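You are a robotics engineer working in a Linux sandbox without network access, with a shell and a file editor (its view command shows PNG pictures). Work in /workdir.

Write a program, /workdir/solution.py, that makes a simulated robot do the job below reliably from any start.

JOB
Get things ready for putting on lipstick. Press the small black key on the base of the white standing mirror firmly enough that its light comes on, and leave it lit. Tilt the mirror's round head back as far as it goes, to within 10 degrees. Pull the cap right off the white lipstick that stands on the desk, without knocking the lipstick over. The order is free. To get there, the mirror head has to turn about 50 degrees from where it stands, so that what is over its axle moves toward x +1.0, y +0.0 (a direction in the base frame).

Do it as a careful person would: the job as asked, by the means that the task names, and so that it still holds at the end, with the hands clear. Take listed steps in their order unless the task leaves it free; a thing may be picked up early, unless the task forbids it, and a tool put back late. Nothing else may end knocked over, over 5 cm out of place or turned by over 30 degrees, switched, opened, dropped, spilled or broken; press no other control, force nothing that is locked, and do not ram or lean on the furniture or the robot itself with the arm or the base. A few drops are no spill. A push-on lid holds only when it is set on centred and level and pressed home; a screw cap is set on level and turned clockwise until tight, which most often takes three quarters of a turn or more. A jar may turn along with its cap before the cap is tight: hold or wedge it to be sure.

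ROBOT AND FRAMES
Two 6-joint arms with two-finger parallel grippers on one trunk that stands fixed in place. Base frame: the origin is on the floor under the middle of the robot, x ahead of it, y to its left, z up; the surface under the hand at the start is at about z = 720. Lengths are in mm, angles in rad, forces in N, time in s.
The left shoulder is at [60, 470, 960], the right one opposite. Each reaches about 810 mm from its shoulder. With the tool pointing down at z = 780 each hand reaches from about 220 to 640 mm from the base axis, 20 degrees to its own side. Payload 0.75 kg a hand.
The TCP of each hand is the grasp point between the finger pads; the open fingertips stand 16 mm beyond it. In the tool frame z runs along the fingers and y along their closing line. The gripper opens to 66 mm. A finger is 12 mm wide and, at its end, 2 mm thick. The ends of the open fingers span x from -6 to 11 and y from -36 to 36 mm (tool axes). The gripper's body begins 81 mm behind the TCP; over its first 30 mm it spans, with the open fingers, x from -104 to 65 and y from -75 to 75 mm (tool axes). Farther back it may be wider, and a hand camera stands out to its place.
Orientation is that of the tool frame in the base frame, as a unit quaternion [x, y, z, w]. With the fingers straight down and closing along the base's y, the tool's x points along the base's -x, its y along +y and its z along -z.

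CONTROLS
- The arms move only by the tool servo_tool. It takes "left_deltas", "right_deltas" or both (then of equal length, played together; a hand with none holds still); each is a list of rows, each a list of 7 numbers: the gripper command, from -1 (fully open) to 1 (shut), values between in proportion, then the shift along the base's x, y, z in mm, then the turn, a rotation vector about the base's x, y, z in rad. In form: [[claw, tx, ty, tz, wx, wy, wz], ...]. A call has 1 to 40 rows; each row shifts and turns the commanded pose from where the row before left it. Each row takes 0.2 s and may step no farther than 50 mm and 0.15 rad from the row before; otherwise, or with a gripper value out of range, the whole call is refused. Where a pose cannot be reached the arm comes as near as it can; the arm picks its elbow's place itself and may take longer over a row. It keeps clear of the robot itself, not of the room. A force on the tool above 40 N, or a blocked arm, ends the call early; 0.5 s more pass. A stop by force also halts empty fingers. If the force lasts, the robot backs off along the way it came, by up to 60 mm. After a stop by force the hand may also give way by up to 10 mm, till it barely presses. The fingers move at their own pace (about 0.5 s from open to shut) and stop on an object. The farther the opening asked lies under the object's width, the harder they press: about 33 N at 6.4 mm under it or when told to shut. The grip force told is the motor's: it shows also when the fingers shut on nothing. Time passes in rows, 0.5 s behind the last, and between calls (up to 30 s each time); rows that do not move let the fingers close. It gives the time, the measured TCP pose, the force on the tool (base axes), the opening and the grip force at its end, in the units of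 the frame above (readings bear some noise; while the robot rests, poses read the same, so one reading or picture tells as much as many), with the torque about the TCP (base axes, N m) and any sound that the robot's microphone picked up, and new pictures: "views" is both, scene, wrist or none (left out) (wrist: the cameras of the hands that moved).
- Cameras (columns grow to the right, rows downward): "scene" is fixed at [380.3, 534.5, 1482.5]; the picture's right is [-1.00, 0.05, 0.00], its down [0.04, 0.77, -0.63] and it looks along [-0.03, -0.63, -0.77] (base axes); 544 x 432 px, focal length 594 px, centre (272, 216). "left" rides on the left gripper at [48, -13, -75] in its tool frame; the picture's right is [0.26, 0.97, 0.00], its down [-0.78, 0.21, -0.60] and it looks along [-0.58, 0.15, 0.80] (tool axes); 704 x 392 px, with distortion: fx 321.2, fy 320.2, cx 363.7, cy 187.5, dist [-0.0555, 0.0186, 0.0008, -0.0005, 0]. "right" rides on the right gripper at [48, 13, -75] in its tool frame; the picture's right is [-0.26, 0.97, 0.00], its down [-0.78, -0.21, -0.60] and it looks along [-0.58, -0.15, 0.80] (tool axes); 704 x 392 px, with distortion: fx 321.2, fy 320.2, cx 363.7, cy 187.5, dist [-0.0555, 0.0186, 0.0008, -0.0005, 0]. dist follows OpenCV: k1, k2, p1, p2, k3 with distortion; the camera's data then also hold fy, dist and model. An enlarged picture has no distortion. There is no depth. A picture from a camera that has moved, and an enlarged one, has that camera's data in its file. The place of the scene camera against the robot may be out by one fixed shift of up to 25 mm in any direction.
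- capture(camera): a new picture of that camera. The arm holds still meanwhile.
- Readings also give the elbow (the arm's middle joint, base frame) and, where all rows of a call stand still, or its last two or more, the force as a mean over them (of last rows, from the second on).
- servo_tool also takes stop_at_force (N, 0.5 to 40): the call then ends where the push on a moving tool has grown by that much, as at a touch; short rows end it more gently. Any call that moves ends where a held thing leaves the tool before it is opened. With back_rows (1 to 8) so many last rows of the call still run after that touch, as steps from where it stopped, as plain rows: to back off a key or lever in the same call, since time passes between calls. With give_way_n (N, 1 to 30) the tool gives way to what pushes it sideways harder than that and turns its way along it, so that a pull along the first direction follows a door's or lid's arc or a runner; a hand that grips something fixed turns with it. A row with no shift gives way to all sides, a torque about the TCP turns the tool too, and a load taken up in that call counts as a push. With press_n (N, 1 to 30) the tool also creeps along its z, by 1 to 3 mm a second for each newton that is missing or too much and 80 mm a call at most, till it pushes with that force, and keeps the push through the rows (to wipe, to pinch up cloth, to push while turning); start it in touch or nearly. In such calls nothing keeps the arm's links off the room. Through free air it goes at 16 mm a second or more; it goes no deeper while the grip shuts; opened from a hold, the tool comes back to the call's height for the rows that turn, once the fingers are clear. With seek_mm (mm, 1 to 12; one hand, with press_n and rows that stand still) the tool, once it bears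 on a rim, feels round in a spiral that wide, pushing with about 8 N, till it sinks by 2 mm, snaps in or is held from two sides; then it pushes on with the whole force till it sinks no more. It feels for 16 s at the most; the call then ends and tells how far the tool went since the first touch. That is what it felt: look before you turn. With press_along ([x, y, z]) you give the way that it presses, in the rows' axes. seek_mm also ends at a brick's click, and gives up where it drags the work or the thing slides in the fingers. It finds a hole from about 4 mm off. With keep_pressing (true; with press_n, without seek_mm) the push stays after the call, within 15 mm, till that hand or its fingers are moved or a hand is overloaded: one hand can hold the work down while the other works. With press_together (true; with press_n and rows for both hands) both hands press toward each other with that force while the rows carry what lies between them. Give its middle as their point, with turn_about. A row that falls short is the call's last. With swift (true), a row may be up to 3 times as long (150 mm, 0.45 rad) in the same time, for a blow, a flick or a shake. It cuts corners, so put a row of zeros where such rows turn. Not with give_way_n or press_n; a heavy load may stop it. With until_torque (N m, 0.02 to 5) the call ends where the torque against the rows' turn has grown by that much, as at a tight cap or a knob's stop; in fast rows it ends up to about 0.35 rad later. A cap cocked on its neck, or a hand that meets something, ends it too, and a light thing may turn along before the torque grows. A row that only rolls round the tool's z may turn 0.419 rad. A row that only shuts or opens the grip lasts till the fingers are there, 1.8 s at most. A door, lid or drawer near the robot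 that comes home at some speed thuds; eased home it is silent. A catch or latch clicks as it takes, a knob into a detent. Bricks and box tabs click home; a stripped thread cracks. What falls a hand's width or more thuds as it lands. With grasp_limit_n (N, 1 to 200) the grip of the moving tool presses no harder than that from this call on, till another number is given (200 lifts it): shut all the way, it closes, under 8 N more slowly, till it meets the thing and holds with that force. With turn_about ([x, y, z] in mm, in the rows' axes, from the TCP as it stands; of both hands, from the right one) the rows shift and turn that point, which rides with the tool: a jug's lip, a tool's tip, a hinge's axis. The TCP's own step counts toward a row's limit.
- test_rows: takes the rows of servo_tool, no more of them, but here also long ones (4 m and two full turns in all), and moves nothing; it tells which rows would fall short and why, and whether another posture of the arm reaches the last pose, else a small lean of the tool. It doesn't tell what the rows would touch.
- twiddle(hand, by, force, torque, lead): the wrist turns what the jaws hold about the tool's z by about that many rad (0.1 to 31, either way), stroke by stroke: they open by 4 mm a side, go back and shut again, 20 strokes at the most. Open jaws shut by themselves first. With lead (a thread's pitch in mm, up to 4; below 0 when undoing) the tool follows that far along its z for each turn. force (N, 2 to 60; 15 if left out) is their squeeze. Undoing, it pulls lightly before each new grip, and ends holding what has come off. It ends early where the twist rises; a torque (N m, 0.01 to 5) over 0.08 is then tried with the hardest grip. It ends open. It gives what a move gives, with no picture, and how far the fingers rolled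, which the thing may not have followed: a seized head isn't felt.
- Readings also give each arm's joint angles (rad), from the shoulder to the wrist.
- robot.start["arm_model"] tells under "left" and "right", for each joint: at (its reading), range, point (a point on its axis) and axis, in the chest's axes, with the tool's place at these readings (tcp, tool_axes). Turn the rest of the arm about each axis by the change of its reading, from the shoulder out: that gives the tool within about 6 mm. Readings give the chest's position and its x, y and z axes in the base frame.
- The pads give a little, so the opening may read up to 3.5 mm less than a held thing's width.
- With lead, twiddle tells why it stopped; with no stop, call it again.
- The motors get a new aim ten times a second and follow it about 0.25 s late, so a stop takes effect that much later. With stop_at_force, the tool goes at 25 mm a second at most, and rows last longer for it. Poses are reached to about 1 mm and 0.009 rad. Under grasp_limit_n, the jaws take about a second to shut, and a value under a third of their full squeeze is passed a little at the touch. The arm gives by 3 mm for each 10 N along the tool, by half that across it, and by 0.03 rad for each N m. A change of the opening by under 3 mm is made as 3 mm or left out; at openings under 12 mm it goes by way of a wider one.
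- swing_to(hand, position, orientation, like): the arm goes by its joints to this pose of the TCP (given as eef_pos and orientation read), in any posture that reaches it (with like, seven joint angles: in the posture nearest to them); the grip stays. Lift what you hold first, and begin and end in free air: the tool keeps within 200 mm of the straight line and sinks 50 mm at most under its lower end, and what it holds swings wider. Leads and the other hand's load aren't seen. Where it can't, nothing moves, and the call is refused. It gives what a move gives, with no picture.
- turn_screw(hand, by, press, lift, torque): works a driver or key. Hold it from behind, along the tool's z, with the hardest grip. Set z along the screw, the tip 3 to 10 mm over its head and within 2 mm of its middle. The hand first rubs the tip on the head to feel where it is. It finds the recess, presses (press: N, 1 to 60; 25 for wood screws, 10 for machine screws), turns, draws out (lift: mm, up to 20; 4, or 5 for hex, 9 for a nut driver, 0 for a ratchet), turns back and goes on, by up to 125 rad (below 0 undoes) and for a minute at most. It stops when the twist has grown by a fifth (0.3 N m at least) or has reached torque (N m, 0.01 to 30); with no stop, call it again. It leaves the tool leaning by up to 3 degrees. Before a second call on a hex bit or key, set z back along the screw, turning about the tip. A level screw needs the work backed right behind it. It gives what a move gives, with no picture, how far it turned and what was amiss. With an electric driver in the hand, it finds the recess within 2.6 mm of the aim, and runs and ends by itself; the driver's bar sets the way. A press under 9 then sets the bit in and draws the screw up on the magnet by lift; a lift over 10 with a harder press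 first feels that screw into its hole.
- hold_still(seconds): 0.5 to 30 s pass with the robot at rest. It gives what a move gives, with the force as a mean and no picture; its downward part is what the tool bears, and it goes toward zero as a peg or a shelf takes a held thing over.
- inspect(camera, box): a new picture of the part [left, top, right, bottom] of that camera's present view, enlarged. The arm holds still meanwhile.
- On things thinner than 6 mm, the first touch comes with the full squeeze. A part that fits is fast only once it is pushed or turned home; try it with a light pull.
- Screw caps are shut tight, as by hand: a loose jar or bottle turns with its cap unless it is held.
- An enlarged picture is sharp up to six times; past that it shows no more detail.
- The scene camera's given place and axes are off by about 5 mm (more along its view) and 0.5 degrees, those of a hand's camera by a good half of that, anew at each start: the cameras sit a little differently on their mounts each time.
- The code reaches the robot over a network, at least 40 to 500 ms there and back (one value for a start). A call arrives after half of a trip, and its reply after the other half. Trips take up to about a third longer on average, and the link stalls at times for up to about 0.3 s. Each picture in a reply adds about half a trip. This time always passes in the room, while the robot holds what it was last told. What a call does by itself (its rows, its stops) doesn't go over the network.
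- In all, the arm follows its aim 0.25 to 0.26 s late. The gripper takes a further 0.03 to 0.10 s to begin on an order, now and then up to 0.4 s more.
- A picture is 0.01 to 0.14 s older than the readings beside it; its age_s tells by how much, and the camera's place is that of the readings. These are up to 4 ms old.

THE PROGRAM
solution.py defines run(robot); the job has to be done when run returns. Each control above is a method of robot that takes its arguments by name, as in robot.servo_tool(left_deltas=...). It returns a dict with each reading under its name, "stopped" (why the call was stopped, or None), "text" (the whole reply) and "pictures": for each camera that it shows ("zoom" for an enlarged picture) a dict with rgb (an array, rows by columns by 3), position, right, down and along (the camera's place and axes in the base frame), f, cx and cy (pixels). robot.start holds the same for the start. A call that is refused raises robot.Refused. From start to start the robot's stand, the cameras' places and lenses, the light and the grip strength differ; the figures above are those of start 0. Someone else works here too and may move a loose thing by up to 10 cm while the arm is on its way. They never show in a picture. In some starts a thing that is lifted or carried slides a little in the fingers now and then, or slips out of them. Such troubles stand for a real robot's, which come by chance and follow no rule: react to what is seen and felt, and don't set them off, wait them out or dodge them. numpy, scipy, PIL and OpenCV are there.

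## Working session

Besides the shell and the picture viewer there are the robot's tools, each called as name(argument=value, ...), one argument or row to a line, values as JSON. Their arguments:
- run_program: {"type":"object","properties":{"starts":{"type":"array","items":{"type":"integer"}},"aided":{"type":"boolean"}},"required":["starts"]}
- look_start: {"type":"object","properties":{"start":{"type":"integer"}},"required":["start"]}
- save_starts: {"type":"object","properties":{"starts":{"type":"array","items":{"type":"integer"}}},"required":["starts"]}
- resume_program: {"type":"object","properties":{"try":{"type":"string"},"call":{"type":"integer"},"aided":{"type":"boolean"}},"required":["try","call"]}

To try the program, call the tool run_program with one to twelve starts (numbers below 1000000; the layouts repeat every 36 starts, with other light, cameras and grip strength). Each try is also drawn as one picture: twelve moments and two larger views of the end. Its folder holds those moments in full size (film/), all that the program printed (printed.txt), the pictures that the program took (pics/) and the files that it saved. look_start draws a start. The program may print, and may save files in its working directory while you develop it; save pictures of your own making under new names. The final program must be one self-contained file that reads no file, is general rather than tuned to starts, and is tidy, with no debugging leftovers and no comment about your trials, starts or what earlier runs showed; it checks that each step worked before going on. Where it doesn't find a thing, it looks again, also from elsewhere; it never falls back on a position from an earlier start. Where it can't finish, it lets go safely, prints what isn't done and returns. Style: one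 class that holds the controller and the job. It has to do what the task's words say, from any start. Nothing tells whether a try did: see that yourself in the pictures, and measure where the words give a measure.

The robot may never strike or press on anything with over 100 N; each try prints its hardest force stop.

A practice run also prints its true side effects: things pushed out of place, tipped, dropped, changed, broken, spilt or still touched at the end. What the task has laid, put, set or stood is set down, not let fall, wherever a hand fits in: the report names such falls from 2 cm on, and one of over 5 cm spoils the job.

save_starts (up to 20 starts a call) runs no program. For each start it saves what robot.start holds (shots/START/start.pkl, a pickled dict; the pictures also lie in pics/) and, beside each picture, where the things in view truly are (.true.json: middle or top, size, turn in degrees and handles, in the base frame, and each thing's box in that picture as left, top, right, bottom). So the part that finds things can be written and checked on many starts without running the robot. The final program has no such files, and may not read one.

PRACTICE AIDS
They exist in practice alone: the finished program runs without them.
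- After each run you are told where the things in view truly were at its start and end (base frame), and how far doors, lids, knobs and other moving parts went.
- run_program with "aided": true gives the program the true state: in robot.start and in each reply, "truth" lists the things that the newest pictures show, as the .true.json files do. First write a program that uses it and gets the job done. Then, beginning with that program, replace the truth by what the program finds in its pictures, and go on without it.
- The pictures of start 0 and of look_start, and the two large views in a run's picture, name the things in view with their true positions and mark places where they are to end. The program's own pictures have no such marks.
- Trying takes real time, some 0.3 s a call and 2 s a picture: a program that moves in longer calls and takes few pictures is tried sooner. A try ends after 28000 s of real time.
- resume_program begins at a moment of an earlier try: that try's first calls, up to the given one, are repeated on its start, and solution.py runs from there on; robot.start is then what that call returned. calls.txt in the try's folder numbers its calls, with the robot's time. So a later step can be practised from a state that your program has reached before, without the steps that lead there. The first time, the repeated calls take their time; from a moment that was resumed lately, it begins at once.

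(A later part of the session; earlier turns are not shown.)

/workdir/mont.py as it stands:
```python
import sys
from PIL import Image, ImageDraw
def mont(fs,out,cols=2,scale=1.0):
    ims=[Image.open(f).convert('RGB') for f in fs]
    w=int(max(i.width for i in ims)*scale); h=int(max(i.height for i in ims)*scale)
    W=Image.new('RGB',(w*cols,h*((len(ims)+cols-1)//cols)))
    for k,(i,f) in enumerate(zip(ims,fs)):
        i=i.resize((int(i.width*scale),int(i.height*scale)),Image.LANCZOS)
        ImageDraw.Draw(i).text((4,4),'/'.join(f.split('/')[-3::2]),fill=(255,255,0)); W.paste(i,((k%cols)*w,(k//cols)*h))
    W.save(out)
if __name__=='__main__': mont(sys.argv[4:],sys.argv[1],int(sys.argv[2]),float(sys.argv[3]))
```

View /workdir/v/a.png

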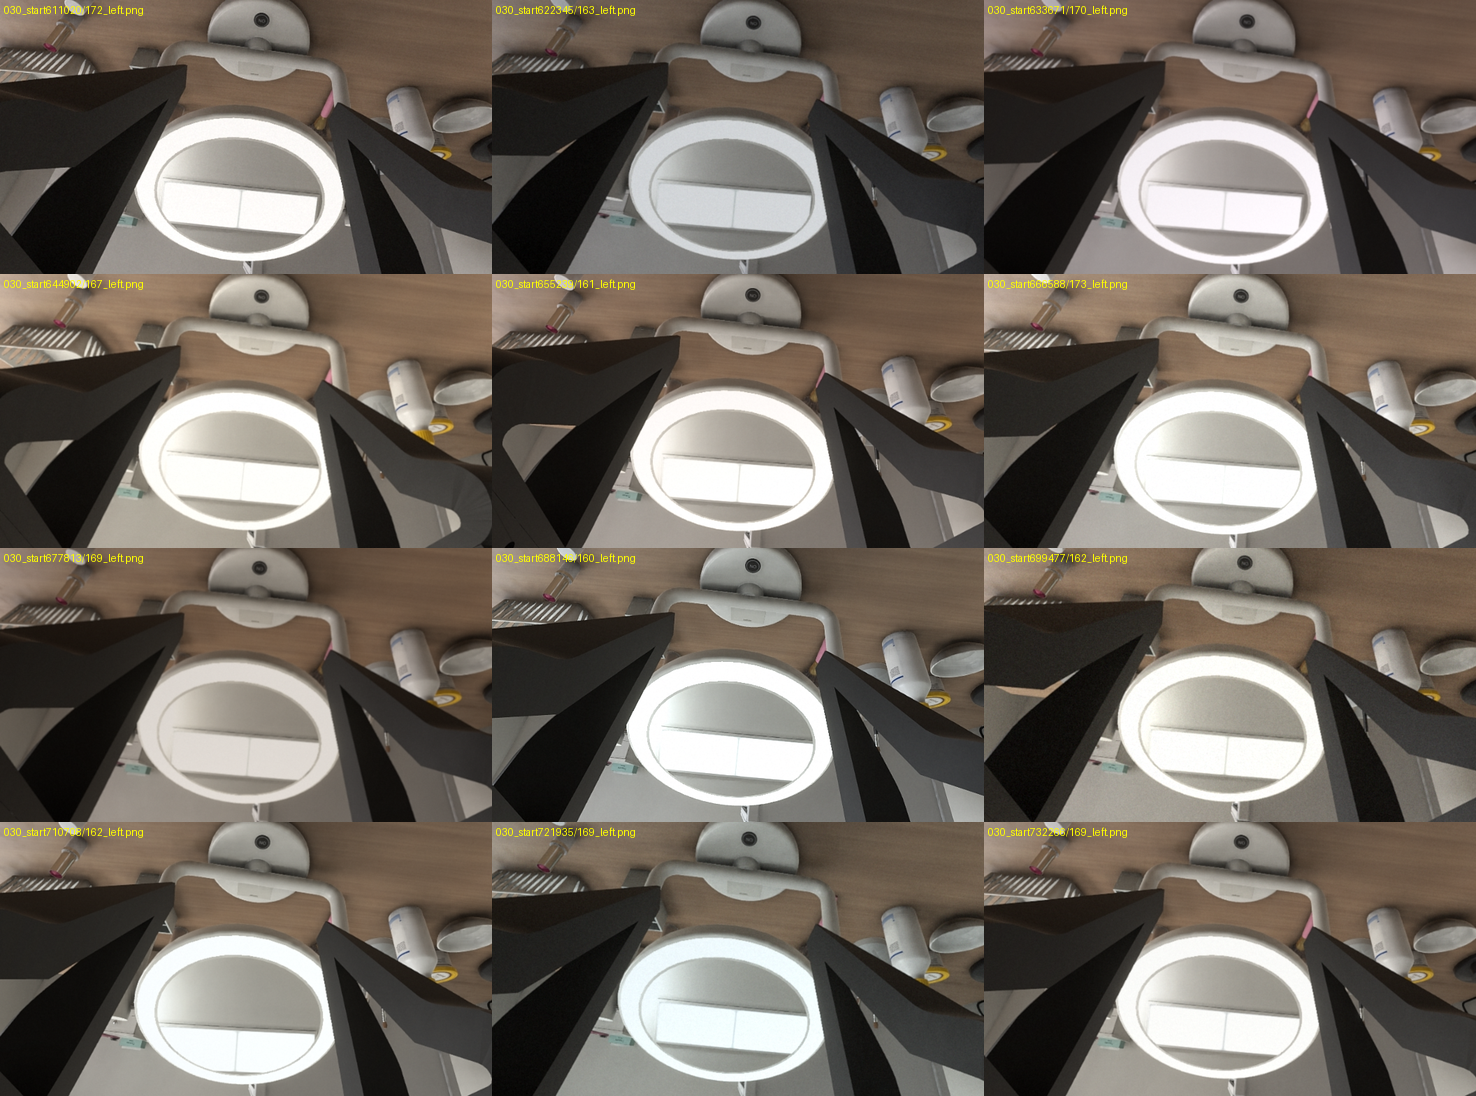

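View /workdir/v/b.png

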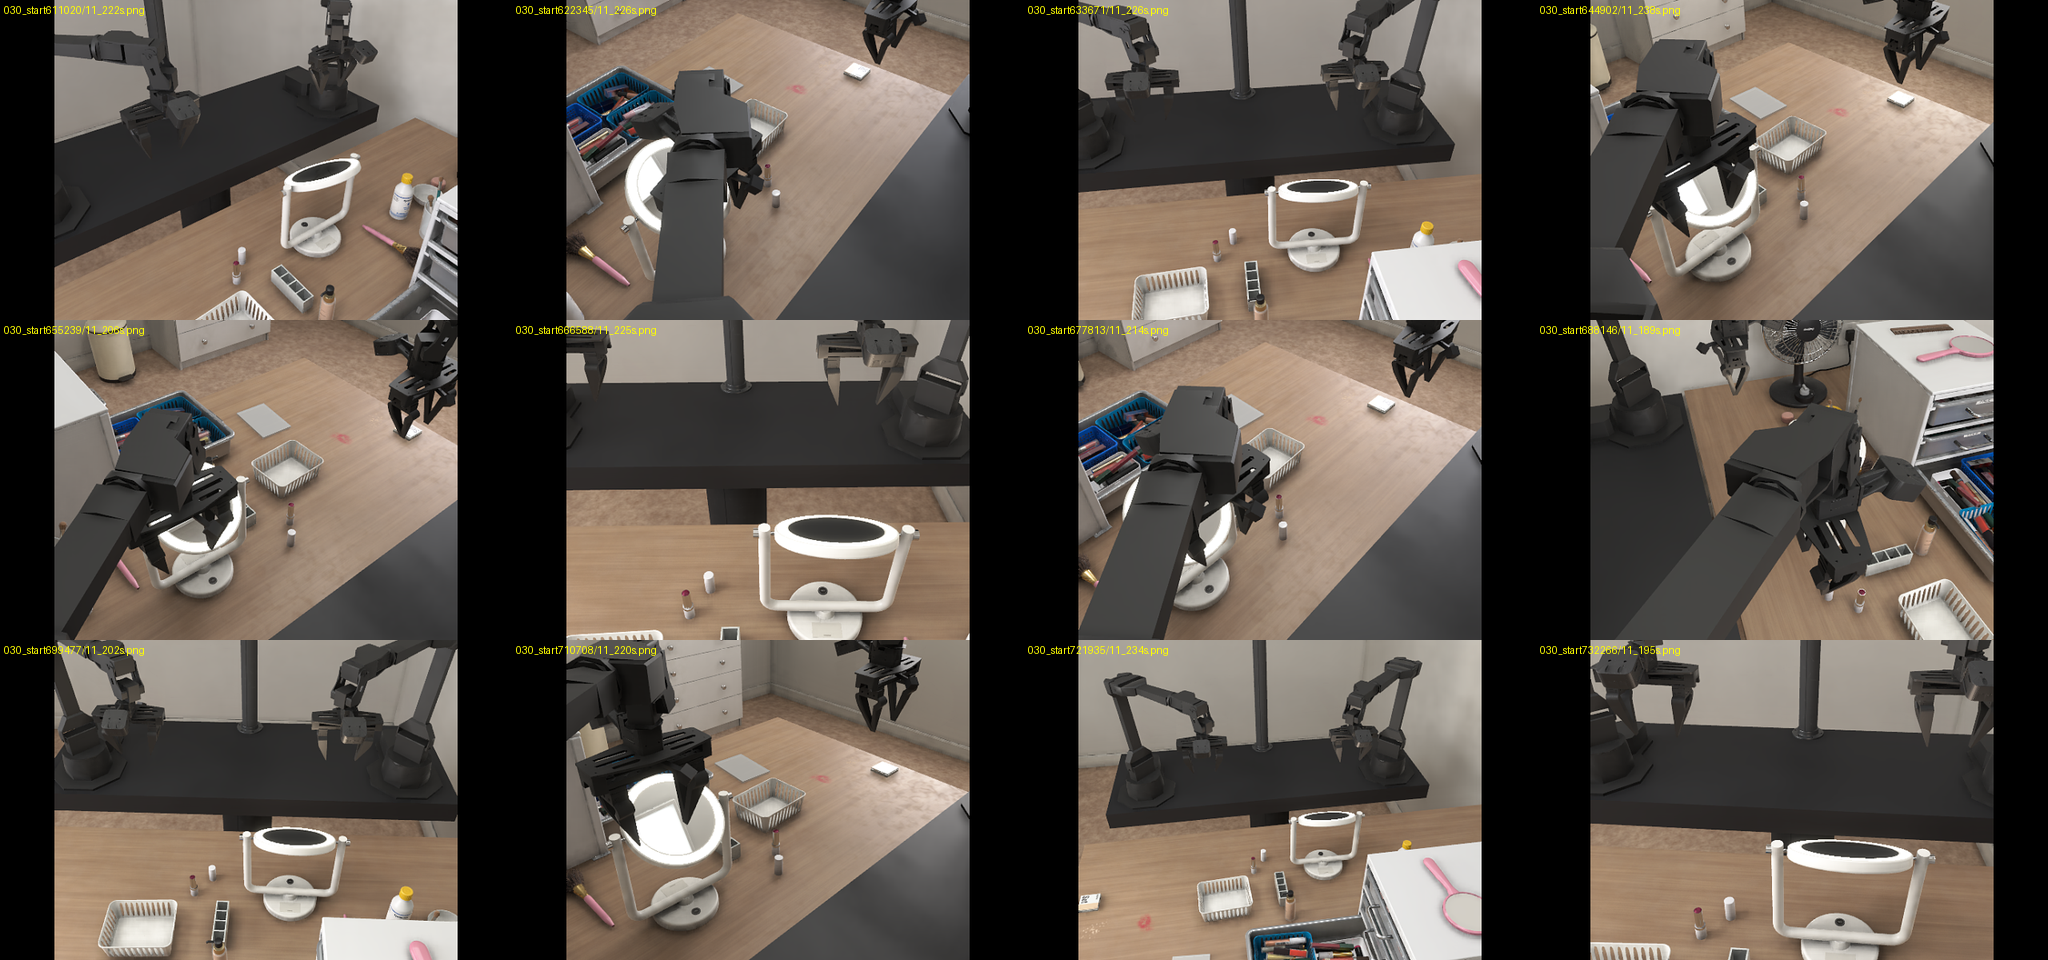

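```bash
cd /workdir && fs=""; for s in 622345 677813; do l=($(ls runs/030_start$s/pics/*_left.png)); echo ${l[@]##*/}; fs="$fs ${l[4]} ${l[11]} ${l[-1]}"; done; python mont.py v/c.png 3 0.8 $fs; for d in runs/029_* runs/030_*; do echo $d $(grep -ci click $d/calls.txt) $(grep -ci thud $d/calls.txt); done; head -c 600 runs/030_start622345/calls.txt
```

```text
000_left.png 006_left.png 009_left.png 011_left.png 014_left.png 016_left.png 019_left.png 021_left.png 027_left.png 038_left.png 040_left.png 043_left.png 060_left.png 063_left.png 080_left.png 084_left.png 087_left.png 134_left.png 136_left.png 139_left.png 143_left.png 161_left.png 163_left.png
000_left.png 006_left.png 009_left.png 011_left.png 014_left.png 016_left.png 018_left.png 021_left.png 028_left.png 041_left.png 044_left.png 047_left.png 062_left.png 064_left.png 086_left.png 090_left.png 094_left.png 138_left.png 141_left.png 143_left.png 148_left.png 167_left.png 169_left.png
runs/029_start412001 0 0
runs/029_start423114 0 0
runs/029_start434227 0 0
runs/029_start445340 0 0
runs/029_start456453 0 0
runs/029_start467566 0 0
runs/029_start478679 0 0
runs/029_start489792 0 0
runs/029_start500905 0 0
runs/029_start512018 0 0
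runs/029_start523131 0 0
runs/029_start534244 0 0
runs/030_start611020 0 0
runs/030_start622345 0 0
runs/030_start633671 0 0
runs/030_start644902 0 0
runs/030_start655239 0 0
runs/030_start666588 0 0
runs/030_start677813 0 0
runs/030_start688146 0 0
runs/030_start699477 0 0
runs/030_start710708 0 0
runs/030_start721935 0 0
runs/030_start732266 0 0
1 1.7 s servo_tool
2 3.6 s servo_tool
3 5.9 s servo_tool
4 8.5 s servo_tool
5 8.7 s capture
6 12.4 s servo_tool
7 12.7 s capture
8 17.2 s servo_tool
9 17.4 s capture
10 19.7 s servo_tool
11 19.9 s capture
12 21.6 s servo_tool
13 21.8 s capture
14 23.7 s servo_tool
15 23.9 s capture
16 26.1 s servo_tool
17 26.4 s capture
18 29.1 s servo_tool
19 30.8 s servo_tool
20 31.8 s servo_tool
21 32.8 s servo_tool
22 33.0 s capture
23 35.0 s servo_tool
24 36.2 s servo_tool
25 37.5 s servo_tool
26 39.1 s servo_tool
27 40.6 s servo_tool
28 42.4 s servo_tool
29 45.9 s servo_tool
30 46.1 s capture
31 49.6 s s
```

View /workdir/v/c.png

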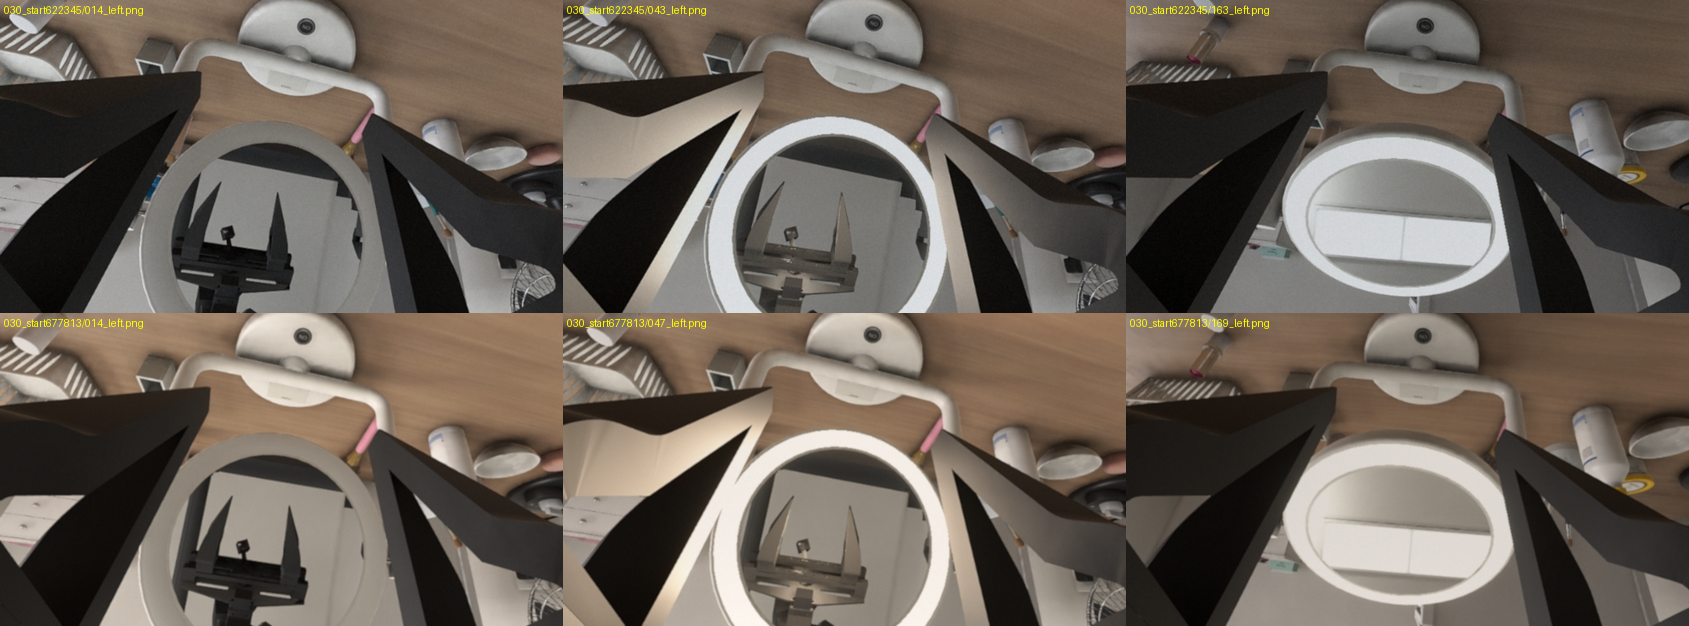

